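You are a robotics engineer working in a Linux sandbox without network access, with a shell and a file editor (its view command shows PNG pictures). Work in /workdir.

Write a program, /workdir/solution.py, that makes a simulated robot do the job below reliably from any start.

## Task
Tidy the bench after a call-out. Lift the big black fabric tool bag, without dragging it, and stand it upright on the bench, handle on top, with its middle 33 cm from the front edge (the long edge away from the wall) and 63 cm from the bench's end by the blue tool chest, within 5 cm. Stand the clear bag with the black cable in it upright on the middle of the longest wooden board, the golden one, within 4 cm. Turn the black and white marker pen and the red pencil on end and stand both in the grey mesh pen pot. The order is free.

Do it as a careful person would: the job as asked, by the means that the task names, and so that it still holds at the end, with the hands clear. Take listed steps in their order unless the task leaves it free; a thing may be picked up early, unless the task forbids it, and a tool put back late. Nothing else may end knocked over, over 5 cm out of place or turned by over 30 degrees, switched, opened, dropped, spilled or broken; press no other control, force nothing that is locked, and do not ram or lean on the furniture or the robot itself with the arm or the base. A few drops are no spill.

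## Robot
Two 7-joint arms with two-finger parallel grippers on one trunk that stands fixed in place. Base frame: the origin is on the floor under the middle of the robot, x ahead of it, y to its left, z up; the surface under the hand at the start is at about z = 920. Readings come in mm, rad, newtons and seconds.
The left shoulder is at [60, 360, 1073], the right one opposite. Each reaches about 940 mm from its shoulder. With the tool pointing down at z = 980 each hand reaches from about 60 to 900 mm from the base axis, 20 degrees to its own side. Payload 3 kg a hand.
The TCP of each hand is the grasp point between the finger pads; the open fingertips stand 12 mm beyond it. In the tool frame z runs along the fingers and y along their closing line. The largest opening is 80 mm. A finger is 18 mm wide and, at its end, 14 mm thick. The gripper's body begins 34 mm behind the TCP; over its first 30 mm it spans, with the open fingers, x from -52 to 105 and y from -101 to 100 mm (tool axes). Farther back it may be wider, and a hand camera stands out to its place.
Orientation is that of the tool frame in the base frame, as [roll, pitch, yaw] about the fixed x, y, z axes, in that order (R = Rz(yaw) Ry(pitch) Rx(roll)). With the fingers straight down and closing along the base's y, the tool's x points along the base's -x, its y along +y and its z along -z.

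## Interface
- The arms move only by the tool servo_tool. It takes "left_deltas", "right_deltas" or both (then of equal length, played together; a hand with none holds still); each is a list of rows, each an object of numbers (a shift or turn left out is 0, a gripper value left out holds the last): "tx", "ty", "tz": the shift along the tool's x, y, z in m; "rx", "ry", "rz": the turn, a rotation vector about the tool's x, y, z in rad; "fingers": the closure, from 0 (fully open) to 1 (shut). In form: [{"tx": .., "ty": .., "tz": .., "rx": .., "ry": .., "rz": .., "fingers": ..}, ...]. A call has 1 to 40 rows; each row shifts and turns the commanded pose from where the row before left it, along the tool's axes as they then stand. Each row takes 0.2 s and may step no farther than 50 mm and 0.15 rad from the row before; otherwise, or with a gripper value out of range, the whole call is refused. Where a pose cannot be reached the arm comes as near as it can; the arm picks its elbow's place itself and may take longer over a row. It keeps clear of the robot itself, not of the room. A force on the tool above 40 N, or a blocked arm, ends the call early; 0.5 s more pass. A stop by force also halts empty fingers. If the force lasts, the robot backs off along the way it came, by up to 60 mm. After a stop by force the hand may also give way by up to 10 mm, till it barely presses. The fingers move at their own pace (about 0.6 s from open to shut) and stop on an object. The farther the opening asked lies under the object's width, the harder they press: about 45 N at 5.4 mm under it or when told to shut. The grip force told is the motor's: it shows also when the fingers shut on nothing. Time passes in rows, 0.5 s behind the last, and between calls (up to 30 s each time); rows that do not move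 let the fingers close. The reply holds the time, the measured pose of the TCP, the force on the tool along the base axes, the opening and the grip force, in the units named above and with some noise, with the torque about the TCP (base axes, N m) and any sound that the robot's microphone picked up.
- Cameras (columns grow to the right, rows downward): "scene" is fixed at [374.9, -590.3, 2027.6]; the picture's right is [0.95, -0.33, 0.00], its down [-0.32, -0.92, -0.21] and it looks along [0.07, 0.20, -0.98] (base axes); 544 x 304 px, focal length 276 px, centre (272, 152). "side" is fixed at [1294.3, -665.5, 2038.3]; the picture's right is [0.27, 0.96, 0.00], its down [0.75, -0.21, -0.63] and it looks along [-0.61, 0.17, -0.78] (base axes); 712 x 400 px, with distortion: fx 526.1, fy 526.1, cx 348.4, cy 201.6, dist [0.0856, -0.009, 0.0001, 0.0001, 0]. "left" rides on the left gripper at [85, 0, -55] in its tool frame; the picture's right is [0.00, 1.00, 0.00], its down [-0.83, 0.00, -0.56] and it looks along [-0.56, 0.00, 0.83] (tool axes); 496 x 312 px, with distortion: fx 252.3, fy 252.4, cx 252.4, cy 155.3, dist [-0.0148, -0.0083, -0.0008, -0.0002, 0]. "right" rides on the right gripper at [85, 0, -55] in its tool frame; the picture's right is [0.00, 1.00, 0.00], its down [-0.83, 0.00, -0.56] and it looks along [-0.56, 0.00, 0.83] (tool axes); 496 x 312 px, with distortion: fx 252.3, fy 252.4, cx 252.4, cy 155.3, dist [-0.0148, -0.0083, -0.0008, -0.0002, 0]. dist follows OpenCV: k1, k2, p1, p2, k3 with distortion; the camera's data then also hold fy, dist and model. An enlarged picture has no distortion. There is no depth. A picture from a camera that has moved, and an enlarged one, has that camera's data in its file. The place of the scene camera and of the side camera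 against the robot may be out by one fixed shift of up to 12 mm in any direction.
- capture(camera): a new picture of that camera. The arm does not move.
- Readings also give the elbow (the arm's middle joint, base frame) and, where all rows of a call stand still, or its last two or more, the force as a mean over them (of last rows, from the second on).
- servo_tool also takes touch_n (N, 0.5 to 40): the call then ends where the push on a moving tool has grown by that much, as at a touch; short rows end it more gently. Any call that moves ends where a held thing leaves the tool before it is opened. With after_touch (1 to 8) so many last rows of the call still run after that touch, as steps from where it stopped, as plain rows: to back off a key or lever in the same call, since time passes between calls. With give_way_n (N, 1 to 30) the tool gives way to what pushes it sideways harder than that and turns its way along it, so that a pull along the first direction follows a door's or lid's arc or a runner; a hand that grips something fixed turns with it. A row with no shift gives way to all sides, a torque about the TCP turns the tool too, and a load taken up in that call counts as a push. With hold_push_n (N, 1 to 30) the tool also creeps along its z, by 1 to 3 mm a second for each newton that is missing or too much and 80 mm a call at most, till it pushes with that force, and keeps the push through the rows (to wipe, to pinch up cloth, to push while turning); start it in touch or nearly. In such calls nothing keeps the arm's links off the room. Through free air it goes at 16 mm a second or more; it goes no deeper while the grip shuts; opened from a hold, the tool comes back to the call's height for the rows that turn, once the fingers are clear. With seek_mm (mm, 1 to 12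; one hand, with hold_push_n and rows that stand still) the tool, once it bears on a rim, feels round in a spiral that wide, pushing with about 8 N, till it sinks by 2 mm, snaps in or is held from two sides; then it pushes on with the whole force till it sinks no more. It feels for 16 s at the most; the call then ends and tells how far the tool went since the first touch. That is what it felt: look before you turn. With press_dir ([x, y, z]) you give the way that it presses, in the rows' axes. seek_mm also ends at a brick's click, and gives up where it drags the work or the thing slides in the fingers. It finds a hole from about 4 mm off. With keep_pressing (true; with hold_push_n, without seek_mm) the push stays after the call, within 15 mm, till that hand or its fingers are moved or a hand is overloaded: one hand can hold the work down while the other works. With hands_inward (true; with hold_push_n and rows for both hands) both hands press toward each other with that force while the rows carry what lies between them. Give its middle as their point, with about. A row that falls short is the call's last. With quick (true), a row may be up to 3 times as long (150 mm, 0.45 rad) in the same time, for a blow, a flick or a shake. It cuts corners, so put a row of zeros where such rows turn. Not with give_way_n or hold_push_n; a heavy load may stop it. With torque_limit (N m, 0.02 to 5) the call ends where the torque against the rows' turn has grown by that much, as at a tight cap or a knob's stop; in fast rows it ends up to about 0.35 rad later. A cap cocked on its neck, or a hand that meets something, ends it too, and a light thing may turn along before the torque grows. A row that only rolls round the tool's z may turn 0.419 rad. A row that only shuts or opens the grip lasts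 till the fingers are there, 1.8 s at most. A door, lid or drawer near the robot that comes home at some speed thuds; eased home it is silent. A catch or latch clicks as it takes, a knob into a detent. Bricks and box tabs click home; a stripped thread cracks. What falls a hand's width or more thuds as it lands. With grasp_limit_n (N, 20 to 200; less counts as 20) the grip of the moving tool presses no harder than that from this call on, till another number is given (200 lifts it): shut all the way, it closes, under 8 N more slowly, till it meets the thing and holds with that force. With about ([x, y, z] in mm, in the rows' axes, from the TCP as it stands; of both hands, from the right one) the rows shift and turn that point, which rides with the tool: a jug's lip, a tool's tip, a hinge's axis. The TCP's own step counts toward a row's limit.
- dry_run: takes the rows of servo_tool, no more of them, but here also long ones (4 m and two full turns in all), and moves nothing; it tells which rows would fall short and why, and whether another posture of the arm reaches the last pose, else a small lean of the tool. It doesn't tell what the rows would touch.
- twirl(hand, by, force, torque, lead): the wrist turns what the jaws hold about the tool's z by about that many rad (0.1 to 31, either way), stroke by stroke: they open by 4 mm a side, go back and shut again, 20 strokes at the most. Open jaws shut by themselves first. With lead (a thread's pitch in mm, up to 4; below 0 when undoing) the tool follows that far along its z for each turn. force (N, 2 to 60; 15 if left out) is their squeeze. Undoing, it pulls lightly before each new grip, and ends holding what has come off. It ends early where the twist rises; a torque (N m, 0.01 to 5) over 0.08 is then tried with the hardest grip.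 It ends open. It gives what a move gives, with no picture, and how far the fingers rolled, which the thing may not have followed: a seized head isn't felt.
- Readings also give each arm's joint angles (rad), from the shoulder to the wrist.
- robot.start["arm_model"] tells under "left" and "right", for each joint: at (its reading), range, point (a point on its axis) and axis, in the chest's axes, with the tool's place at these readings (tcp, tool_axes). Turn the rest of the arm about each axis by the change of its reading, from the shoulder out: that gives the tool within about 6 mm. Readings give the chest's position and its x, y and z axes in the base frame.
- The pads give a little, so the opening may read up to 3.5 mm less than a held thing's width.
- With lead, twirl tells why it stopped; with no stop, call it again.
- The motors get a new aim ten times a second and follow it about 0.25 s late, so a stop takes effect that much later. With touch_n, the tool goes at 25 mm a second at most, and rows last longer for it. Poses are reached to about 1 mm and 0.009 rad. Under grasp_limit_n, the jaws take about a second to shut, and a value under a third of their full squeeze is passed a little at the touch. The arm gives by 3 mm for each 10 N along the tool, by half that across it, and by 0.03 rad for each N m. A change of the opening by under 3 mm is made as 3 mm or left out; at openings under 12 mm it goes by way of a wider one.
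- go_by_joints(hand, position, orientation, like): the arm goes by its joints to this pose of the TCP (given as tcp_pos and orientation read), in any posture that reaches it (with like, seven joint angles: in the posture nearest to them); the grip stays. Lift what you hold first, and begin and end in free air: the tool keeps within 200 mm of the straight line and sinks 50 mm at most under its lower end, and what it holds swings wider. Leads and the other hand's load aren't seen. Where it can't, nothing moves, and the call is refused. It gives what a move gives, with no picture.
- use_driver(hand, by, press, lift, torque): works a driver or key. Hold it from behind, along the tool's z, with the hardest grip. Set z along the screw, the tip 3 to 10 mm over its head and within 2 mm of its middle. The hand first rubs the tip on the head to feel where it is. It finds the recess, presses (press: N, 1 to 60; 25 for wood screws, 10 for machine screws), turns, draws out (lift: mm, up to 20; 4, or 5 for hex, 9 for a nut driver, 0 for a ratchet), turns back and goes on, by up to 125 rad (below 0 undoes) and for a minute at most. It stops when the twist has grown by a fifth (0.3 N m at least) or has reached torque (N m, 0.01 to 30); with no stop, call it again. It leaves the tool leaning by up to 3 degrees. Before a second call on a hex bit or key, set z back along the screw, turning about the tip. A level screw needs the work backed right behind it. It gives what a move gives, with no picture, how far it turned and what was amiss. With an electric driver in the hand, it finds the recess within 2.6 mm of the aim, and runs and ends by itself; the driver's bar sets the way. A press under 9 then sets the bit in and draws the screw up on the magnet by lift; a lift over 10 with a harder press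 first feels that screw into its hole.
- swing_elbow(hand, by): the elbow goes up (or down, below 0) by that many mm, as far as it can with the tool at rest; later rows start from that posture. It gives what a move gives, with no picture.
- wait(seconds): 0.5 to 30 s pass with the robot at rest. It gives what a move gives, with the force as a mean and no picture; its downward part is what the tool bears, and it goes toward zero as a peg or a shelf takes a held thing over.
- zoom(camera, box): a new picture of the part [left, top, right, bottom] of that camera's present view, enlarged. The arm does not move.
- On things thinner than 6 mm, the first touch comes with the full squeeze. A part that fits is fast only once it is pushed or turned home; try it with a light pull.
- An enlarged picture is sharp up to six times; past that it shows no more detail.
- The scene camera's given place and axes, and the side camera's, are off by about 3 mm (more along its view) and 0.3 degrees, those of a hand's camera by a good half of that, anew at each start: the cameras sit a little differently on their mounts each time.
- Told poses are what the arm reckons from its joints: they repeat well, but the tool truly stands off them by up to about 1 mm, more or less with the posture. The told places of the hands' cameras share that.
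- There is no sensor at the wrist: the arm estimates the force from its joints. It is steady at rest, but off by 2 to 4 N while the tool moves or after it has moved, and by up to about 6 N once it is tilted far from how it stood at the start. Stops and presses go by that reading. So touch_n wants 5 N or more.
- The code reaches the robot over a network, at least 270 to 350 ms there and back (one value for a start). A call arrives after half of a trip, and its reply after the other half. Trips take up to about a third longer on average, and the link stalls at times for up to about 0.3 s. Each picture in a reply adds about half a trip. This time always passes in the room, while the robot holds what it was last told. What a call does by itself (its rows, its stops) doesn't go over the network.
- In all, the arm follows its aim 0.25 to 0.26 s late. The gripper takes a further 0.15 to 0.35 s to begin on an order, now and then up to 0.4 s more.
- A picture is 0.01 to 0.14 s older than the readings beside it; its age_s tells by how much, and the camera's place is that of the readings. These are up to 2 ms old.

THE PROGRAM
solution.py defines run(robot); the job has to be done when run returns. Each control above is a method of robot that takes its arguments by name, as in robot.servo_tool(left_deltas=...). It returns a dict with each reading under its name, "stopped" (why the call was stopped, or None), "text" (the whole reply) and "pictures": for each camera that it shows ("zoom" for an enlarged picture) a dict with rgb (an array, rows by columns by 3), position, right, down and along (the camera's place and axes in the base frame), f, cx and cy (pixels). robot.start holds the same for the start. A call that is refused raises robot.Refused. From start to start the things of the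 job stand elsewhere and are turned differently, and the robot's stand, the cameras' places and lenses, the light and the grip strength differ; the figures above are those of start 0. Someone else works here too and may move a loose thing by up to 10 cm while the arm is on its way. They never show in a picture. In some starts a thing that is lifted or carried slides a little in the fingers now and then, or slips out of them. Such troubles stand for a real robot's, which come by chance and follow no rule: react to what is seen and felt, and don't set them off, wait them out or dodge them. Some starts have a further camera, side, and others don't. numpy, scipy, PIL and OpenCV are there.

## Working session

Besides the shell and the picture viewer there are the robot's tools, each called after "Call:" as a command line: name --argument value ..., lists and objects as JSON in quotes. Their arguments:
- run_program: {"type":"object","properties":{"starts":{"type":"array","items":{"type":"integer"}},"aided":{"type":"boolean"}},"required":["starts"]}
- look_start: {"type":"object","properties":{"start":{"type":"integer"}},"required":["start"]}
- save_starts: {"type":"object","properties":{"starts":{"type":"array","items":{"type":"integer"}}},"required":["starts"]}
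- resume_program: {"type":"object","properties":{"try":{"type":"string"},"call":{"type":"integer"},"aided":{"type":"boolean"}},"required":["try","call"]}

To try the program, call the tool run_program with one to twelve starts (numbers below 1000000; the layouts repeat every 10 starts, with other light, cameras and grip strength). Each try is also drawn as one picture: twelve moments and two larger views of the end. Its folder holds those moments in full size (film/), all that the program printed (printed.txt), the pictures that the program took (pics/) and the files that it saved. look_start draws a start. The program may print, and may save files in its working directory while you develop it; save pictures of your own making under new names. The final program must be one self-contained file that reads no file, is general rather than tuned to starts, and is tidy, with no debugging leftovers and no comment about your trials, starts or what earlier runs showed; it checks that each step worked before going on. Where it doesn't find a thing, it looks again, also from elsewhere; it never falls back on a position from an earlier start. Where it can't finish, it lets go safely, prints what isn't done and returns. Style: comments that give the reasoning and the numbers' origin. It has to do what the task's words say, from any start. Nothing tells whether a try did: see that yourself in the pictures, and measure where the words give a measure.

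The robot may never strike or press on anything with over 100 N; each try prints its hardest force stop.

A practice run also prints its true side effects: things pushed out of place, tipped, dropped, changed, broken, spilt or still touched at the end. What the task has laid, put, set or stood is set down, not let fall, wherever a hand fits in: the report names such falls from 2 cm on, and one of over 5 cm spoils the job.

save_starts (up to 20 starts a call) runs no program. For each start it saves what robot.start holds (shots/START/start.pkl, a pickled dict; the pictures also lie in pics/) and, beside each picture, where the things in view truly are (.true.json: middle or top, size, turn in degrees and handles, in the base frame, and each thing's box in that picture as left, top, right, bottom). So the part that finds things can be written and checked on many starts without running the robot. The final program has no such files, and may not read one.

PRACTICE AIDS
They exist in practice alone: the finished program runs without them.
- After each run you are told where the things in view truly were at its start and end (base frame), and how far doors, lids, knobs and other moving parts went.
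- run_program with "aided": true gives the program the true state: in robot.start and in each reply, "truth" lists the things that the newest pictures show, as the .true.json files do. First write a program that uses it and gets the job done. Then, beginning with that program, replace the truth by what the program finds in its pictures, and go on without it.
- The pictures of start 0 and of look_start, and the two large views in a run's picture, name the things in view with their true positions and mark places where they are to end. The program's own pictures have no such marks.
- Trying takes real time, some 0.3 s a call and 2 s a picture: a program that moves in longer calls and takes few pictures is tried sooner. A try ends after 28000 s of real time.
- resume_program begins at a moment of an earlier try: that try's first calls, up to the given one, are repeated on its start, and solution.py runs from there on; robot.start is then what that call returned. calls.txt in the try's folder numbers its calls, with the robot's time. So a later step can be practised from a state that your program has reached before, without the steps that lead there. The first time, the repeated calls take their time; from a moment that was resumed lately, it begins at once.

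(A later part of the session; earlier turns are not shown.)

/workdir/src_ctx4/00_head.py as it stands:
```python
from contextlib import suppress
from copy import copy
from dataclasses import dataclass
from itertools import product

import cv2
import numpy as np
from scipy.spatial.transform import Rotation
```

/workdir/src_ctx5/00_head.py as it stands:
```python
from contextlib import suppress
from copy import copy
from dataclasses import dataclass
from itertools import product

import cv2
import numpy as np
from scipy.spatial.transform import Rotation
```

```bash
cd /workdir && ls && wc -l src/*.py
```

```text
build.py
dev
ds.py
ed.py
exp.py
fitshape.py
fitshape2.py
geo.py
lg.py
lib0.py
lv.py
mont.py
offline.py
pics
runs
shots
slips.py
solution.py
src
src_ctx3
src_ctx4
src_ctx5
start0
summ.py
t1.py
t10.py
t11.py
t12.py
t13.py
t14.py
t15.py
t16.py
t17.py
t18.py
t19.py
t2.py
t20.py
t21.py
t22.py
t23.py
t24.py
t25.py
t26.py
t27.py
t28.py
t29.py
t3.py
t30.py
t31.py
t32.py
t33.py
t34.py
t35.py
t36.py
t37.py
t4.py
t5.py
t6.py
t7.py
t8.py
tile.py
v
    8 src/00_head.py
   26 src/05_measures.py
  108 src/10_geometry.py
   35 src/15_places.py
   78 src/20_arm.py
  274 src/30_motion.py
  107 src/40_pictures.py
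  246 src/45_finding.py
  348 src/60_plans.py
   34 src/65_views.py
  142 src/68_eyes.py
  340 src/70_job.py
 1746 total
```

```bash
cd /workdir && cat src/00_head.py src/05_measures.py src/10_geometry.py src/15_places.py
```

```text
from contextlib import suppress
from copy import copy
from dataclasses import dataclass, replace
from itertools import islice, product

import cv2
import numpy as np
from scipy.spatial.transform import Rotation
HANDS = ("left", "right")
BENCH_Z = 920.0
POLE = np.array([-152.0, 0.0, 0.0])       # the camera pole between the arms, 50 mm thick
CAMERA_IN_TOOL = np.array([85.0, 0.0, -55.0])
CAMERA_SLANT = np.arctan2(0.56, 0.83)     # a hand's camera looks this far off the tool's z, towards -x
FULL_OPENING = 80.0
PAD_REACH, PAD_HALF_WIDTH = 12.0, 9.0     # a pad's far corners, from the TCP

# The task's figures.
BAG_FROM_FRONT, BAG_FROM_END = 330.0, 630.0
BAG_TOLERANCE, POUCH_TOLERANCE = 50.0, 40.0

# The things' sizes, measured in pictures. A thing's frame lies under its middle, with x along it.
BAG_HALF = (135.0, 128.0)
BAG_BODY_HEIGHT, BAG_HEIGHT = 215.0, 245.0
BAG_MIDDLE = np.array([0.0, 0.0, 122.0])
HANDLE = np.array([0.0, 58.5, 235.0])     # the middle of the handle's bar, which runs along x
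HANDLE_THICKNESS = 12.0
BAG_PIVOT = np.array([0.0, -100.0, 0.0])  # on the bottom edge that is farthest from the handle
BAG_HANG = np.radians(18)                 # the handle is off the middle, so the bag hangs this aslant
BAG_WEIGHT = 25.0
POUCH_HALF, POUCH_HEIGHT = (52.0, 42.0), 200.0
POUCH_PINCH_HEIGHT = 179.0                # it is a wedge, 65 mm thick here and 76 mm thick 18 mm lower
BOARD_HALF, BOARD_HEIGHT = (150.0, 70.0), 18.0
POT_RADIUS, POT_HEIGHT, POT_FLOOR = 40.0, 98.0, 5.0
PENS = {"marker": (135.0, 9.0), "pencil": (172.0, 4.0)}     # length, radius
UP = np.array([0.0, 0.0, 1.0])


def unit(v):
    v = np.asarray(v, float)
    return v / np.linalg.norm(v, axis=-1, keepdims=True)


def heading(yaw):
    """The level unit vector that points along yaw."""
    return np.stack([np.cos(yaw), np.sin(yaw), np.zeros_like(yaw, float)], -1)


def bearing(v):
    return float(np.arctan2(v[1], v[0]))


def wrap(angle, period=2 * np.pi):
    return (angle + period / 2) % period - period / 2


def level(v):
    """The part of v that lies in the bench's plane."""
    return np.asarray(v, float) * [1.0, 1.0, 0.0]


def gap(a, b):
    """The distance of two points as seen from above."""
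    return float(np.linalg.norm(level(a) - level(b)))


def pose(position, z, x):
    """The 4 x 4 frame at position with this z axis, and an x axis as near to x as can be."""
    z = unit(z)
    x = unit(x - z * np.dot(z, x))
    frame = np.eye(4)
    frame[:3] = np.column_stack([x, np.cross(z, x), z, position])
    return frame


def upright(position, yaw):
    return pose(position, UP, heading(yaw))


def shifted(frame, by):
    frame = frame.copy()
    frame[..., :3, 3] += by
    return frame


def turned(frame, axis, angle, about):
    """The frame, turned about the line that runs along axis through the point about."""
    move = np.eye(4)
    move[:3, :3] = Rotation.from_rotvec(unit(axis) * angle).as_matrix()
    move[:3, 3] = about - move[:3, :3] @ about
    return move @ frame


def carried(frame, points):
    """Points given in frames (..., 4, 4), in the base frame: (..., number of points, 3)."""
    return np.asarray(points, float) @ np.swapaxes(frame[..., :3, :3], -1, -2) + frame[..., None, :3, 3]


def turn_between(a, b):
    """The rotation vector, in a's own axes, that takes frames a to frames b."""
    change = np.swapaxes(a[..., :3, :3], -1, -2) @ b[..., :3, :3]
    return Rotation.from_matrix(change.reshape(-1, 3, 3)).as_rotvec().reshape(change.shape[:-1])


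def between(a, b, step, turn):
    """Evenly spaced frames from a (left out) to b, at most step mm and turn rad apart."""
    spin, shift = turn_between(a, b), b[..., :3, 3] - a[..., :3, 3]
    count = int(np.ceil(max(np.linalg.norm(shift, axis=-1).max() / step,
                            np.linalg.norm(spin, axis=-1).max() / turn, 1e-6)))
    frames = []
    for share in np.arange(1, count + 1) / count:
        frame = shifted(a, shift * share)
        part = Rotation.from_rotvec(spin.reshape(-1, 3) * share).as_matrix()
        frame[..., :3, :3] = a[..., :3, :3] @ part.reshape(a[..., :3, :3].shape)
        frames.append(frame)
    return frames


@dataclass
class Block:
    """Room that something takes up: a prism that stands on the bench, with rounded corners."""
    middle: np.ndarray
    yaw: float
    half: tuple
    top: float
    rounding: float = 0.0

    def distance(self, points):
        offset = points - self.middle
        along = np.abs(offset @ heading(self.yaw)) - self.half[0]
        across = np.abs(offset @ heading(self.yaw + np.pi / 2)) - self.half[1]
        aside = (np.hypot(np.maximum(along, 0), np.maximum(across, 0))
                 + np.minimum(np.maximum(along, across), 0) - self.rounding)
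        above = points[..., 2] - self.top
        return np.hypot(np.maximum(aside, 0), np.maximum(above, 0)) + np.minimum(np.maximum(aside, above), 0)


def clearance(centres, radii, blocks):
    """The least room between balls (..., number, 3) and the blocks."""
    room = np.full(centres.shape[:-2], np.inf)
    for block in blocks:
        room = np.minimum(room, (block.distance(centres) - radii).min(-1))
    return room
@dataclass
class Place:
    """Where a thing is: the point under its middle, and the way that its x axis points."""
    foot: np.ndarray
    yaw: float = 0.0
    score: float = 1.0

    @property
    def frame(self):
        return upright(self.foot, self.yaw)

    @property
    def surroundings(self):
        """Where the thing may be after someone has moved it."""
        return Block(self.foot, 0.0, (130, 130), BENCH_Z + BAG_HEIGHT)


@dataclass
class Bench:
    corner: np.ndarray      # where the front edge meets the end by the tool chest
    inward: np.ndarray      # from the front edge towards the wall
    along: np.ndarray       # from that end along the bench

    def point(self, from_front, from_end):
        return self.corner + from_front * self.inward + from_end * self.along

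    def depth(self, points):
        return (points - self.corner) @ self.inward

    @property
    def work_area(self):
        """The bench's free wing, up to the clutter along the wall."""
        return Block(self.point(380, 750), bearing(self.inward), (390, 750), BENCH_Z + BAG_HEIGHT)
```

```bash
cd /workdir && cat src/70_job.py
```

```text
class Job:
    """The four steps. Each is checked afterwards, and may be tried again from whatever state it has left."""

    def __init__(self, robot):
        self.layout = Layout()
        self.body = Body(robot, self.layout)
        self.eyes = Eyes(self.body, self.layout)
        self.unsure = set(LOOKS)        # the things that have to be looked at before their places are used
        self.least_merit = 0.3          # poorer plans wait for the second round, in case another step makes room
        self.board_doubted = False

    # ---- what the steps share

    def make_sure(self, *names):
        for name in names:
            if name in self.unsure:
                self.eyes.locate(name)
                self.unsure.discard(name)

    def begin(self, name, planner):
        """Takes a hand to the start of the planner's best plan."""
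        plan = self.body.begin(planner)
        if plan is None:
            raise NoWay(f"no way to handle the {name} was found")
        self.body.tried.append(plan)
        self.body.glide(plan.hand, plan.frames[:1])
        return plan

    def good(self, plans):
        return [plan for plan in plans if plan.merit >= self.least_merit]

    def last_look(self, hand, name):
        """Checks that nobody has moved a thing since it was placed, and returns its place as seen now."""
        known, seen = self.layout.places[name], self.eyes.glance(hand, name)
        if seen is None or gap(seen.foot, known.foot) > 12 or abs(wrap(seen.yaw - known.yaw)) > 0.25:
            raise Trouble(f"the {name} is no longer where it was seen")
        return seen

    def take(self, hand, name, least, most, force=60):
        """Shuts the fingers, and checks by their opening that they have the right thing."""
        width = self.body.grip(hand, 0, grasp_limit_n=force)
        if not least < width < most:
            raise Trouble(f"the fingers shut to {width:.0f} mm, which is not the {name}")
        self.body.holding = hand
        return width

    def release(self, hand, opening, away):
        """Opens the fingers and draws them off towards the frame away, without taking anything along."""
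        body = self.body
        body.holding, body.load[hand] = None, np.empty((0, 4))
        body.grip(hand, opening)
        for _ in range(5):
            start = body.frame(hand)
            if not body.feel(hand, [shifted(start, 35 * unit((away - start)[:3, 3]))], step=5, touch_n=8):
                body.feel(hand, [away], step=12)
                return
            # Something has caught on a finger: go back, give way to the side, and open wider.
            body.feel(hand, [shifted(start, 6 * unit(level(body.force(hand)) + 1e-6))], step=3)
            body.grip(hand, min(body.opening(hand) + 12, FULL_OPENING))
        raise Caught(f"the {hand} hand is caught")

    # ---- the tool bag

    def move_bag(self):
        body = self.body
        self.make_sure("bag")
        plan = self.begin("bag", lambda: self.good(bag_plans(body, self.layout)))
        hand, (hover, hold, *lifting, midway, over, _, standing, away) = plan.hand, plan.frames
        body.grip(hand, BAG_OPENING)
        self.last_look(hand, "bag")
        tare = body.force(hand)
        try:
            body.glide(hand, [shifted(hold, -35 * hold[:3, 2])], step=10, touch_n=10)
            body.glide(hand, [hold], step=4, touch_n=10)
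            self.take(hand, "bag's handle", HANDLE_THICKNESS - 5, HANDLE_THICKNESS + 5)
            body.glide(hand, lifting, step=4, turn=0.03)
            weight = body.weigh(hand) + tare[2]
            if abs(weight - BAG_WEIGHT) > 9:
                raise Trouble(f"the hand bears {weight:.0f} N, which is not the hanging bag")
            body.glide(hand, [midway, over], step=8, turn=0.04)
            self.layout.places["bag"] = plan.detail
        finally:
            with suppress(Trouble):
                if body.holding and body.force(hand)[2] - tare[2] < -12:
                    self.stand_bag(hand, np.linalg.inv(lifting[-1]) @ hold, tare)
            frame = body.frame(hand)
            self.release(hand, BAG_OPENING + 10, shifted(frame, -70 * frame[:3, 2]))

    def stand_bag(self, hand, untipping, tare):
        """Sets the hanging bag down: on to its low edge, and then over on that edge till it stands flat.

        untipping turns the tool from how it carries the bag to how it holds it standing. The bag is soft,
        so the way is felt: the hand keeps half of the weight, and yields to the side.
        """
        body = self.body
        standing = body.frame(hand) @ untipping
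        out = unit(level(standing[:3, 1])) * np.sign(body.frame(hand)[2, 1])
        # A slide in the fingers feels like a touch, too; but then the hand still bears all the weight.
        for _ in range(3):
            body.feel(hand, [shifted(body.frame(hand), -(BAG_CLEARANCE + 25) * UP)], step=1.4, touch_n=5)
            if tare[2] - body.force(hand)[2] < BAG_WEIGHT - 3:
                break
        touched = body.frame(hand)[:3, 3]
        for _ in range(16):
            frame, force = body.frame(hand), body.force(hand) - tare
            height = frame[2, 3] - BENCH_Z
            flat = height < HANDLE[2] + 2 or (height < HANDLE[2] + 14 and force @ out < -4.5)
            if flat or (frame[:3, 3] - touched) @ out > 100:
                break
            # The handle goes round the edge, which is 295 mm from it.
            ahead = unit(height * out - np.sqrt(max(295 ** 2 - height ** 2, 90 ** 2)) * UP)
            step = (8 * ahead + np.clip(0.2 * (force[2] + BAG_WEIGHT / 2), -3, 3) * UP
                    + np.clip(0.5 * force @ out, -3, 3) * out)
            frame[:3, :3] = between(frame, standing, np.inf, 0.03)[0][:3, :3]
            step[2] = max(step[2], HANDLE[2] + 1 - height)
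            if body.feel(hand, [shifted(frame, step)], step=4):
                break
        for _ in range(6):
            force = body.force(hand) - tare
            if -force[2] < 3 and abs(force @ out) < 4:
                break
            body.feel(hand, [shifted(body.frame(hand), 0.2 * force[2] * UP + 0.3 * (force @ out) * out)], step=2)

    # ---- the pouch

    def move_pouch(self):
        body, layout = self.body, self.layout
        self.make_sure("board", "pouch")
        plan = self.begin("pouch", lambda: self.good(pouch_plans(body, layout)))
        hand, grasp, (_, near, hold, lifted, midway, over, _, _) = plan.hand, plan.detail, plan.frames

        def place_below():
            held = body.frame(hand) @ np.linalg.inv(grasp)
            return Place(layout.ground("pouch", held[:3, 3]), bearing(held[:3, 0]))

        self.last_look(hand, "pouch")
        retreat = []        # after trouble, the way back to where it can be stood
        try:
            body.glide(hand, [near], step=12, touch_n=8)
            self.last_look(hand, "pouch")
            body.glide(hand, [hold], step=4, touch_n=6)
            # A harder grip squeezes the wedge out of the fingers.
            width = self.take(hand, "pouch", 55, 76, force=20)
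            for leg in pouch_legs(layout, [lifted, midway, over], grasp):
                # It narrows by 0.6 mm for each mm that it slides down, and the hand rises by as much.
                slide = max(width - body.opening(hand), 0) / 0.6
                if slide > POUCH_CLEARANCE - 2:
                    raise Trouble("the pouch is sliding out of the fingers")
                retreat = [body.frame(hand)]
                body.glide(hand, shifted(leg, slide * UP), step=10, turn=0.06)
                retreat = []
            layout.places["pouch"] = place_below()
            # The pouch hides much of the board, so this glance may be mistaken, and is heeded only once.
            board = None if self.board_doubted else self.eyes.glance(hand, "board")
            if board and gap(board.foot, layout.places["board"].foot) > 30:
                self.board_doubted, retreat = True, [midway, lifted]
                raise Trouble("the board is no longer where it was seen")
        finally:
            with suppress(Trouble):
                if body.holding:
                    body.feel(hand, retreat, step=10, turn=0.06)
                    body.feel(hand, [shifted(place_below().frame @ grasp, -6 * UP)], step=1.5, touch_n=5)
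            layout.places["pouch"], frame = place_below(), body.frame(hand)
            self.release(hand, FULL_OPENING, shifted(frame, -90 * frame[:3, 2]))

    # ---- the pens

    def pot_pen(self, name):
        """Picks up a pen and stands it in the pot; or, if it lies too awkwardly for that, lays it down elsewhere."""
        body, layout = self.body, self.layout

        def planner():
            plans = pen_plans(body, layout, name)
            if self.least_merit < 0 and best_merit(plans) < 0:
                plans += pen_shift_plans(body, layout, name)
            return self.good(plans)

        self.make_sure("pot", name)
        plan = self.begin(name, planner)
        hand, (end, grasp, elsewhere) = plan.hand, plan.detail
        lying, grasp = self.pick_pen(hand, name, end, grasp)
        picked = body.posture(hand)
        if elsewhere:
            self.lay_pen(hand, name, elsewhere, end, grasp)
            return
        try:
            self.stand_pen(hand, name, grasp)
        except Trouble:
            if body.holding:
                self.attempt(body.travel, hand, picked)
            self.lay_pen(hand, name, lying, end, grasp)
            raise

    def pick_pen(self, hand, name, end, grasp):
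        """Takes a pen from above, looking twice on the way down; returns where it lay, and the grasp that came of it."""
        body, layout = self.body, self.layout
        body.grip(hand, PEN_OPENING[name])
        try:
            for height, step in ((35, 15), (0, 2.5)):
                lying = layout.places[name] = self.last_look(hand, name)
                _, hold, lifted = pen_pick_path(lying, end, grasp)
                body.feel(hand, [shifted(hold, height * UP)], step=step, touch_n=8)
                if body.frame(hand)[2, 3] > hold[2, 3] + height + 3:
                    raise Trouble(f"the hand does not get down to the {name}")
            self.take(hand, name, *PEN_WIDTH[name])
            grasp = grasp @ np.linalg.inv(hold) @ body.frame(hand)
            body.glide(hand, [lifted], step=12)
        except Trouble:
            self.release(hand, PEN_OPENING[name], shifted(body.frame(hand), 120 * UP))
            raise
        del layout.places[name]
        return lying, grasp

    def lay_pen(self, hand, name, place, end, grasp):
        """Lays the pen down there, if it is still in the hand, and lets go."""
        body, layout = self.body, self.layout
        hover, hold, _ = pen_pick_path(place, end, grasp)
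        with suppress(Trouble):
            if body.holding:
                body.feel(hand, [hover], step=12, turn=0.06)
                body.feel(hand, [shifted(hold, 35 * UP)], step=12, touch_n=8)
                body.feel(hand, [hold], step=2.5, touch_n=8)
        below = place.foot + body.frame(hand)[:3, 3] - hold[:3, 3]
        layout.places[name] = Place(layout.ground(name, below), place.yaw)
        self.release(hand, PEN_OPENING[name], shifted(body.frame(hand), 100 * UP))

    def stand_pen(self, hand, name, grasp):
        """Stands the held pen in the pot."""
        body, layout = self.body, self.layout
        length, radius = PENS[name]
        doubted = False
        for _ in range(4):
            axis = carried(np.linalg.inv(grasp), np.linspace((-length / 2, 0, radius), (length / 2, 0, radius), 8))
            body.load[hand] = np.column_stack([axis, np.full(len(axis), radius + 5)])
            plan = self.begin(name, lambda: pen_stand_plans(body, layout, name, hand, grasp))
            known, pot = layout.places["pot"], self.eyes.glance(hand, "pot")
            if pot is None:
                raise Trouble("the pot is no longer where it was seen")
            layout.put("pot", pot)
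            if gap(pot.foot, known.foot) > 15:
                continue
            look, above, inside, away, up = shifted(plan.frames, pot.foot - known.foot)
            # With the fingers 180 mm above the bench the camera has the pot in view once more.
            half_in = shifted(inside, (BENCH_Z + 180 - inside[2, 3]) * UP)
            body.glide(hand, [above], step=15, turn=0.07)
            stopped = body.feel(hand, [half_in], step=5, touch_n=6)
            seen = pot if doubted else self.eyes.glance(hand, "pot")
            doubted = True
            if not stopped and seen and gap(seen.foot, pot.foot) < 20:
                body.feel(hand, [shifted(inside, 14 * UP)], step=5, touch_n=6)
                body.feel(hand, [shifted(inside, -10 * UP)], step=1.5, touch_n=5)
                if body.frame(hand)[2, 3] < inside[2, 3] + 18 and body.opening(hand) > PEN_WIDTH[name][0]:
                    layout.potted[name] = tuple(carried(body.frame(hand), axis[[-1, 0]]))
                    self.release(hand, PEN_OPENING[name], away)
                    body.feel(hand, [up])
                    return
            body.glide(hand, [above], step=10)
        raise Trouble(f"the {name} does not go into the pot")

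    # ---- the whole job

    def undone(self):
        """What is left to do, going by the last looks."""
        places, bench = self.layout.places, self.layout.bench
        done = set(self.layout.potted) - self.unsure
        if "bag" not in self.unsure and gap(places["bag"].foot, bench.point(BAG_FROM_FRONT, BAG_FROM_END)) < BAG_TOLERANCE - 8:
            done.add("bag")
        if not {"pouch", "board"} & self.unsure and gap(places["pouch"].foot, places["board"].foot) < POUCH_TOLERANCE - 8:
            done.add("pouch")
        return [name for name in ("bag", "pouch", *PENS) if name not in done]

    def order(self):
        """The bags go first, for they stand in the pens' way; but not if they would hem a pen in at their goals."""
        undone, bench, places = self.undone(), self.layout.bench, self.layout.places
        if self.unsure or not {"bag", "pouch"} & set(undone):
            return undone
        later = self.layout.supposing(bag=Place(bench.point(BAG_FROM_FRONT, BAG_FROM_END), bearing(bench.inward)),
                                      pouch=Place(places["board"].foot + BOARD_HEIGHT * UP))
        early = [name for name in undone if name in PENS and best_merit(pen_plans(self.body, self.layout, name))
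                 > best_merit(pen_plans(self.body, later, name)) + 0.3]
        return sorted(undone, key=lambda name: name not in early)

    def attempt(self, action, *arguments):
        """Runs an action, and returns the trouble that it met, if any."""
        try:
            action(*arguments)
        except Trouble as trouble:
            print(f"Trouble: {trouble}")
            return trouble
        return None

    def look_over(self, *names):
        """Looks at these things anew."""
        self.unsure.update(names)
        for name in names:
            self.attempt(self.make_sure, name)

    def step(self, name):
        """Tries a step till the pictures show that it is done, four times at the most."""
        action = {"bag": self.move_bag, "pouch": self.move_pouch}.get(name, lambda: self.pot_pen(name))
        for _ in range(4):
            trouble = self.attempt(action)
            for hand in HANDS:
                if self.body.opening(hand) < FULL_OPENING - 4:
                    self.body.grip(hand, FULL_OPENING)
            if isinstance(trouble, NoWay):
                return
            self.eyes.overview = []
            self.look_over(*{"bag": ["bag"], "pouch": ["board", "pouch"]}.get(
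                name, [name] if name in self.layout.potted else ["pot", name]))
            if name not in self.undone() or name in self.unsure:
                return

    def work(self):
        for _ in range(3):
            if not self.attempt(self.eyes.find_bench):
                break
        else:
            return
        self.look_over(*LOOKS)
        for _ in range(3):
            for name in self.order():
                self.step(name)
            self.least_merit = -np.inf
            # A later step, or someone else, may have undone an earlier one.
            self.look_over("bag", "board", "pouch", *PENS)
            if not self.undone():
                break
        for hand in HANDS:
            self.attempt(self.body.park, hand)


def run(robot):
    job = Job(robot)
    try:
        job.work()
    except Caught as trouble:
        print(f"Stopped: {trouble}")
    undone = job.undone()
    print(f"Not done: {', '.join(undone)}" if undone else "All is done.")
```

```bash
cd /workdir && cat src/20_arm.py src/30_motion.py
```

```text
def hand_balls(opening):
    """Balls (x, y, z, radius; tool frame) that cover the hand, as measured in its pictures."""
    balls = [(0, y, z, 22) for y in range(-81, 82, 27) for z in (-54, -78, -100)]   # palm
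    balls += [(-36, 0, -62, 27), (93, 0, -66, 23), (55, 0, -85, 14)]               # box, camera, stalk
    balls += [(0, y, -128, 28) for y in (-65, 65)] + [(0, 0, z, 48) for z in (-140, -190, -245)]
    balls += [(0, side * (opening / 2 + 15), -22, 13) for side in (-1, 1)]          # fingers
    balls += [(0, side * (opening / 2 + 7), 2, 11) for side in (-1, 1)]
    return np.array(balls, float)


class Arm:
    """One arm's kinematics from robot.start["arm_model"]; every method takes many postures at once."""

    LINK_RADII = np.array([70, 70, 68, 68, 68, 65, 62, 55, 55], float)
    LEAST_BEND = 0.62      # the arm is stretched straight at an elbow reading of 0.47 rad

    def __init__(self, model, chest):
        self.at = np.array(model["at"])
        self.low, self.high = np.array(model["range"]).T
        self.low[3] = self.LEAST_BEND - 0.05
        self.points = carried(chest, model["point"])
        self.axes = unit(model["axis"]) @ chest[:3, :3].T
        x, _, z = np.array(model["tool_axes"]) @ chest[:3, :3].T
        self.tool = pose(carried(chest, [model["tcp"]])[0], z, x)
        self.shoulder = self.points[0]
        self.column = Block(level(self.shoulder), 0.0, (0, 0), self.shoulder[2] + 40, 85)
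        self.skews = np.cross(np.eye(3), self.axes[:, None, :])
        # Seeds for the inverse: the start posture with the shoulder, upper arm and wrist turned about.
        random = np.random.default_rng(0)
        self.seeds = self.at + random.uniform(-1, 1, (8, 7)) * [1.0, 0.3, 1.3, 0.3, 1.3, 0.5, 0.0]
        self.seeds[:, 6] = (self.low[6] + self.high[6]) / 2 + np.resize([-1.7, 1.7], 8)

    def forward(self, q):
        """The joints' points and axes, and the tool's frame."""
        spin, shift = np.tile(np.eye(3), (len(q), 1, 1)), np.zeros((len(q), 3))
        points, axes = np.empty((2, len(q), 7, 3))
        for joint, skew in enumerate(self.skews):
            points[:, joint] = spin @ self.points[joint] + shift
            axes[:, joint] = spin @ self.axes[joint]
            angle = (q[:, joint] - self.at[joint])[:, None, None]
            spin = spin @ (np.eye(3) + np.sin(angle) * skew + (1 - np.cos(angle)) * (skew @ skew))
            shift = points[:, joint] - spin @ self.points[joint]
        tool = np.tile(np.eye(4), (len(q), 1, 1))
        tool[:, :3] = spin @ self.tool[:3]
        tool[:, :3, 3] += shift
        return points, axes, tool

    def solve(self, q, goals, rounds, centring=0.0):
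        """Damped least squares from q towards the goal frames: the postures, and which got there."""
        scale = 300.0       # mm of shift that weigh as much as one rad of turn
        for done in range(rounds + 1):
            points, axes, tool = self.forward(q)
            spin = (tool[:, :3, :3] @ turn_between(tool, goals)[..., None])[..., 0]
            error = np.hstack([(goals - tool)[:, :3, 3] / scale, spin])
            if done == rounds:
                return q, np.linalg.norm(error, axis=1) < 0.006
            jacobian = np.concatenate([np.cross(axes, tool[:, None, :3, 3] - points) / scale, axes], 2)
            off_centre = (2 * q - self.low - self.high) / (self.high - self.low)
            drift = -centring * off_centre ** 3 * (done < rounds - 4)
            missing = error - np.einsum("nji,nj->ni", jacobian, drift)
            square = np.swapaxes(jacobian, 1, 2) @ jacobian + 1e-3 * np.eye(6)
            step = drift + (jacobian @ np.linalg.solve(square, missing[..., None]))[..., 0]
            step /= np.maximum(np.abs(step).max(1, keepdims=True) / 0.5, 1)
            q = np.clip(q + step, self.low, self.high)

    def slack(self, q):
        """How far the joint that is nearest to its stop can still turn."""
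        return np.minimum(q - self.low, self.high - q).min(-1)

    def links(self, q):
        """The centres of balls (LINK_RADII) that cover the arm from shoulder to wrist, and the tool's frame."""
        points, axes, tool = self.forward(q)
        shoulder, upper, elbow, wrist = (points[:, joint] for joint in (1, 2, 3, 4))
        forearm = wrist - elbow
        centres = [shoulder, (shoulder + upper) / 2, elbow + 40 * axes[:, 3], elbow - 40 * axes[:, 3],
                   elbow + forearm * 0.35, elbow + forearm * 0.7, wrist,
                   wrist + 65 * axes[:, 5], wrist - 65 * axes[:, 5]]
        return np.stack(centres, 1), tool
class Trouble(Exception):
    """A step did not go as planned; the message says what was seen or felt."""


class NoWay(Trouble):
    """A step cannot be begun as things are, so it is no use trying it again at once."""


class Caught(Exception):
    """A hand cannot get free, so the arms must not move on."""


@dataclass
class Plan:
    hand: str
    frames: np.ndarray      # the tool's key frames, in their order
    first: np.ndarray       # the postures at the first and the last of them
    last: np.ndarray
    merit: float            # 1 with ample room and joint travel, less for all that is tight or costly
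    detail: object = None

    def likeness(self, other):
        """1 if both plans take the same hand to the same place, 2 if in the same posture, too; else 0."""
        same = (self.hand == other.hand and self.frames.shape == other.frames.shape
                and np.allclose(self.frames[:2, :3], other.frames[:2, :3], atol=[0.15, 0.15, 0.15, 15], rtol=0))
        return same * (2 if np.abs(self.first - other.first).max() < 0.5 else 1)


def other_hand(hand):
    return HANDS[1 - HANDS.index(hand)]


class Body:
    """Plans and makes the arms' moves. One arm works at a time, while the other is parked."""

    CRUISE = BENCH_Z + 260      # an empty hand travels above the tallest thing, wherever that may have been put

    def __init__(self, robot, layout):
        self.robot, self.layout = robot, layout
        self.readings = robot.start
        x, _, z = np.array(robot.start["chest axes"])
        chest = pose(robot.start["chest position"], z, x)
        self.arms = {hand: Arm(robot.start["arm_model"][hand], chest) for hand in HANDS}
        self.load = {hand: np.empty((0, 4)) for hand in HANDS}     # balls round what a hand holds
        self.parking = {hand: self.posture(hand) for hand in HANDS}
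        self.parked = set()
        self.holding = None     # the hand that holds something
        self.tried = []         # plans that were begun or refused; their likes count for less from then on

    def frame(self, hand):
        frame = np.eye(4)
        frame[:3, :3] = Rotation.from_euler("xyz", self.readings[f"{hand}_orientation"]).as_matrix()
        frame[:3, 3] = self.readings[f"{hand}_tcp_pos"]
        return frame

    def is_at(self, hand, frame):
        here = self.frame(hand)
        return np.linalg.norm((here - frame)[:3, 3]) < 12 and np.linalg.norm(turn_between(here, frame)) < 0.1

    def posture(self, hand):
        return np.array(self.readings[f"{hand}_joint angles"], float)

    def opening(self, hand):
        return self.readings[f"{hand}_width"]

    def force(self, hand):
        return np.array(self.readings[f"{hand}_force"], float)

    # ---- planning

    def room(self, hand, q, blocks, balls, other_posture):
        """The least room (mm) that the arm and these balls on its tool have at the postures q."""
        arm = self.arms[hand]
        links, tool = arm.links(q)
        on_tool = carried(tool, balls[:, :3])
        centres = np.concatenate([links[:, 2:], on_tool], 1)
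        radii = np.concatenate([Arm.LINK_RADII[2:], balls[:, 3]])
        # The links keep a hand's width above the bench, for the low clutter that is not modelled.
        room = np.minimum(clearance(centres, radii, blocks),
                          (links[:, 2:, 2] - Arm.LINK_RADII[2:]).min(1) - BENCH_Z - 60)
        trunk = [each.column for each in self.arms.values()] + [Block(POLE, 0.0, (0, 0), 3000, 30)]
        room = np.minimum(room, clearance(centres, radii, trunk))
        own = np.linalg.norm(on_tool[:, :, None] - links[:, None, :4], axis=-1)
        room = np.minimum(room, (own - balls[:, 3, None] - Arm.LINK_RADII[:4]).min((1, 2)))
        other_links, other_tool = self.arms[other_hand(hand)].links(other_posture[None])
        # Two big balls are enough for the idle hand.
        idle = np.vstack([other_links[0], carried(other_tool[0], [(0, 0, -60), (0, 0, -200)])])
        idle_radii = np.append(Arm.LINK_RADII, [125, 80])
        apart = np.linalg.norm(centres[:, :, None] - idle, axis=-1) - radii[:, None] - idle_radii
        return np.minimum(room, apart.min((1, 2)) - 20)

    def plans(self, hand, options, blocks, opening, good=0.75):
        """Plans, best first, for options of (cost, key frames, detail).

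        Each option is tried from several postures and followed the way the servo would, with the least
        joint motion. Cheap options come first, and the search ends once a plan has the merit good.
        """
        if not options:
            return []
        arm, balls = self.arms[hand], hand_balls(opening)
        keys = np.array([option[1] for option in options], float)
        centres = carried(keys, balls[:, :3])
        # The robot may hold a hand as far as 70 mm off the other arm's shoulder.
        crowding = 1 - clearance(centres, balls[:, 3], [self.arms[other_hand(hand)].column]).min(1) / 70
        costs = np.array([option[0] for option in options]) + 0.5 * np.maximum(crowding, 0)
        usable = np.flatnonzero((np.linalg.norm(keys[..., :3, 3] - arm.shoulder, axis=-1).max(1) < 945)
                                & (clearance(centres, balls[:, 3], blocks).min(1) > 3))
        usable = usable[np.argsort(costs[usable], kind="stable")]
        seeds = np.vstack([self.posture(hand), arm.seeds])
        found = []
        for begin in range(0, len(usable), 48):
            index = np.repeat(usable[begin:begin + 48], len(seeds))
            if found and found[0].merit > min(good, 0.9 - costs[index[0]]):
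                break
            q, alive = arm.solve(np.resize(seeds, (len(index), 7)), keys[index, 0], 30, centring=0.2)
            path = [keys[usable[begin:begin + 48], 0]]
            for key in np.swapaxes(keys[usable[begin:begin + 48], 1:], 0, 1):
                path += between(path[-1], key, 45, 0.25)
            first, ease, which = q.copy(), np.ones(len(q)), np.arange(len(q))
            for frames in path:
                which, q = which[alive], q[alive]
                if not len(which):
                    break
                before = q
                q, alive = arm.solve(q, frames[which // len(seeds)], 3)
                room, slack = self.room(hand, q, blocks, balls, self.parking[other_hand(hand)]), arm.slack(q)
                alive &= (room > 3) & (slack > 0.04) & (np.abs(q - before).max(1) < 0.6)
                ease[which] = np.minimum(ease[which], np.minimum(room / 25, slack / 0.3))
            for at, last in zip(which[alive[:len(which)]], q[alive[:len(which)]]):
                merit = ease[at] - costs[index[at]] - 0.015 * np.linalg.norm(first[at] - self.posture(hand))
                found.append(Plan(hand, keys[index[at]], first[at], last, merit, options[index[at]][2]))
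                found[-1].merit -= 0.25 * sum(map(found[-1].likeness, self.tried))
            found.sort(key=lambda plan: -plan.merit)
        return found

    def route(self, hand, goal, blocks, cruise):
        """Postures that lead to the goal by straight lines in joint space, or None."""
        arm, start, other = self.arms[hand], self.posture(hand), self.posture(other_hand(hand))
        balls = np.vstack([hand_balls(FULL_OPENING), self.load[hand]])
        ends = self.room(hand, np.array([start, goal]), blocks, balls, other) - 2

        def clear(stops):
            q = np.vstack([np.linspace(a, b, int(np.abs(b - a).max() / 0.05) + 2) for a, b in zip(stops, stops[1:])])
            # Away from its ends a way keeps 45 mm of room; near them it needs only the room that they have.
            needed = np.minimum(ends[0] + 40 * np.abs(q - start).max(1) ** 2,
                                ends[1] + 40 * np.abs(q - goal).max(1) ** 2)
            # From a low end it climbs to the cruising height at 45 degrees or more.
            tools = arm.forward(q)[2]
            lowest = (carried(tools, balls[:, :3])[..., 2] - balls[:, 3]).min(1)
            slopes = [lowest[end] - 20 + np.linalg.norm((tools - tools[end])[:, :2, 3], axis=1) for end in (0, -1)]
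            return (np.all(lowest >= np.minimum(np.minimum(*slopes), cruise))
                    and np.all(self.room(hand, q, blocks, balls, other) >= np.minimum(needed, 45)))

        if clear([start, goal]):
            return [goal]
        for rise in (80, 160, 260):
            raised = shifted(arm.forward(np.array([start, goal]))[2], rise * UP)
            high = arm.solve(np.array([start, goal]), raised, 12)[0]
            for stops in ([high[0], goal], [high[1], goal], [high[0], high[1], goal]):
                if clear([start] + stops):
                    return stops
        random = np.random.default_rng(0)
        vias = np.clip((start + goal) / 2 + random.normal(0, 0.6, (300, 7)), arm.low + 0.1, arm.high - 0.1)
        vias = vias[self.room(hand, vias, blocks, balls, other) > 80]
        for via in sorted(vias, key=lambda q: np.linalg.norm(q - start) + np.linalg.norm(q - goal))[:60]:
            for stops in ([via, goal], [high[0], via, high[1], goal]):
                if clear([start] + stops):
                    return stops
        return None

    # ---- moving

    def call(self, control, **arguments):
        """Runs a control that moves, keeps its readings and returns why it stopped early, if it did."""
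        try:
            self.readings = getattr(self.robot, control)(**arguments)
        except self.robot.Refused as refusal:
            return f"refused: {refusal}"
        stopped = self.readings["stopped"]
        if self.holding and ("left the tool" in (stopped or "") or self.opening(self.holding) < 2):
            self.holding = None
            raise Trouble("it has slipped out of the fingers")
        return stopped

    def travel(self, hand, goal):
        """Goes to a posture through free air, high up if it can; returns whether it got there."""
        # What a hand holds is carried low, so that it has not far to fall.
        for cruise in (BENCH_Z,) if len(self.load[hand]) else (self.CRUISE, BENCH_Z):
            stops = self.route(hand, goal, self.layout.blocks(floor=30 if len(self.load[hand]) else 100), cruise)
            if stops is not None:
                break
        else:
            return False
        self.parked.discard(hand)
        for stop in stops:
            # Short legs keep the robot's own way close to the line that was checked.
            legs = int(np.abs(stop - self.posture(hand)).max() / 1.0) + 1
            if not all(self.leg(hand, q) for q in np.linspace(self.posture(hand), stop, legs + 1)[1:]):
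                return False
        return True

    def leg(self, hand, q, halvings=2):
        """A move by the joints; where the robot refuses it, in halves, and at last by the servo."""
        frame = self.arms[hand].forward(q[None])[2][0]
        stopped = self.call("go_by_joints", hand=hand, position=frame[:3, 3].tolist(), like=q.tolist(),
                            orientation=Rotation.from_matrix(frame[:3, :3]).as_euler("xyz").tolist())
        if stopped and not stopped.startswith("refused"):
            raise Trouble(stopped)
        if stopped and halvings:
            return self.leg(hand, (self.posture(hand) + q) / 2, halvings - 1) and self.leg(hand, q, halvings - 1)
        return not stopped or (not self.feel(hand, [frame]) and self.is_at(hand, frame))

    def park(self, hand):
        if hand not in self.parked and not self.travel(hand, self.parking[hand]):
            raise Trouble(f"the {hand} arm has no clear way back")
        self.parked.add(hand)

    def begin(self, planner):
        """Goes to the start of the planner's best plan that the robot can follow; returns that plan, or None."""
        for _ in range(10):
            plan = max(planner(), key=lambda plan: plan.merit, default=None)
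            if plan is None:
                break
            self.park(other_hand(plan.hand))
            if self.travel(plan.hand, plan.first) and self.reaches(plan.hand, plan.frames):
                return plan
            self.tried.append(plan)
        return None

    def reaches(self, hand, frames):
        """Asks the robot whether it can take the tool through these frames."""
        if len(frames) == 1:
            return True
        rows = self.rows(hand, frames, 120, 0.5)[:40]
        return "fall short" not in self.robot.dry_run(**{f"{hand}_deltas": rows})["text"]

    def rows(self, hand, frames, step, turn):
        """The servo's rows for straight lines through the frames, at most step mm and turn rad each."""
        path = [self.frame(hand)]
        for frame in frames:
            path += between(path[-1], frame, step, turn)
        rows = []
        for a, b in zip(path, path[1:]):
            shift = a[:3, :3].T @ (b - a)[:3, 3] / 1000
            rows.append(dict(zip(("tx", "ty", "tz", "rx", "ry", "rz"), [*shift.tolist(), *turn_between(a, b).tolist()])))
        return rows

    def feel(self, hand, frames, step=25.0, turn=0.1, **options):
        """Moves through the frames; returns why it stopped early, if it did."""
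        rows = self.rows(hand, frames, step, turn)
        for begin in range(0, len(rows), 40):
            stopped = self.call("servo_tool", **{f"{hand}_deltas": rows[begin:begin + 40]}, **options)
            if stopped:
                return stopped
        return None

    def glide(self, hand, frames, step=25.0, turn=0.1, **options):
        """Like feel, for a move that has to get to its end."""
        stopped = self.feel(hand, frames, step, turn, **options)
        if stopped:
            raise Trouble(stopped)
        if not self.is_at(hand, frames[-1]):
            raise Trouble(f"the {hand} arm has fallen short")

    def grip(self, hand, opening, **options):
        """Drives the fingers to this opening, or on to what is between them; returns the opening then."""
        closure = float(np.clip(1 - opening / FULL_OPENING, 0, 1))
        self.call("servo_tool", **{f"{hand}_deltas": [{"fingers": closure}]}, **options)
        return self.opening(hand)

    def weigh(self, hand):
        """The weight that the hand bears (N), read at rest."""
        self.call("wait", seconds=0.6)
        return -self.force(hand)[2]
```

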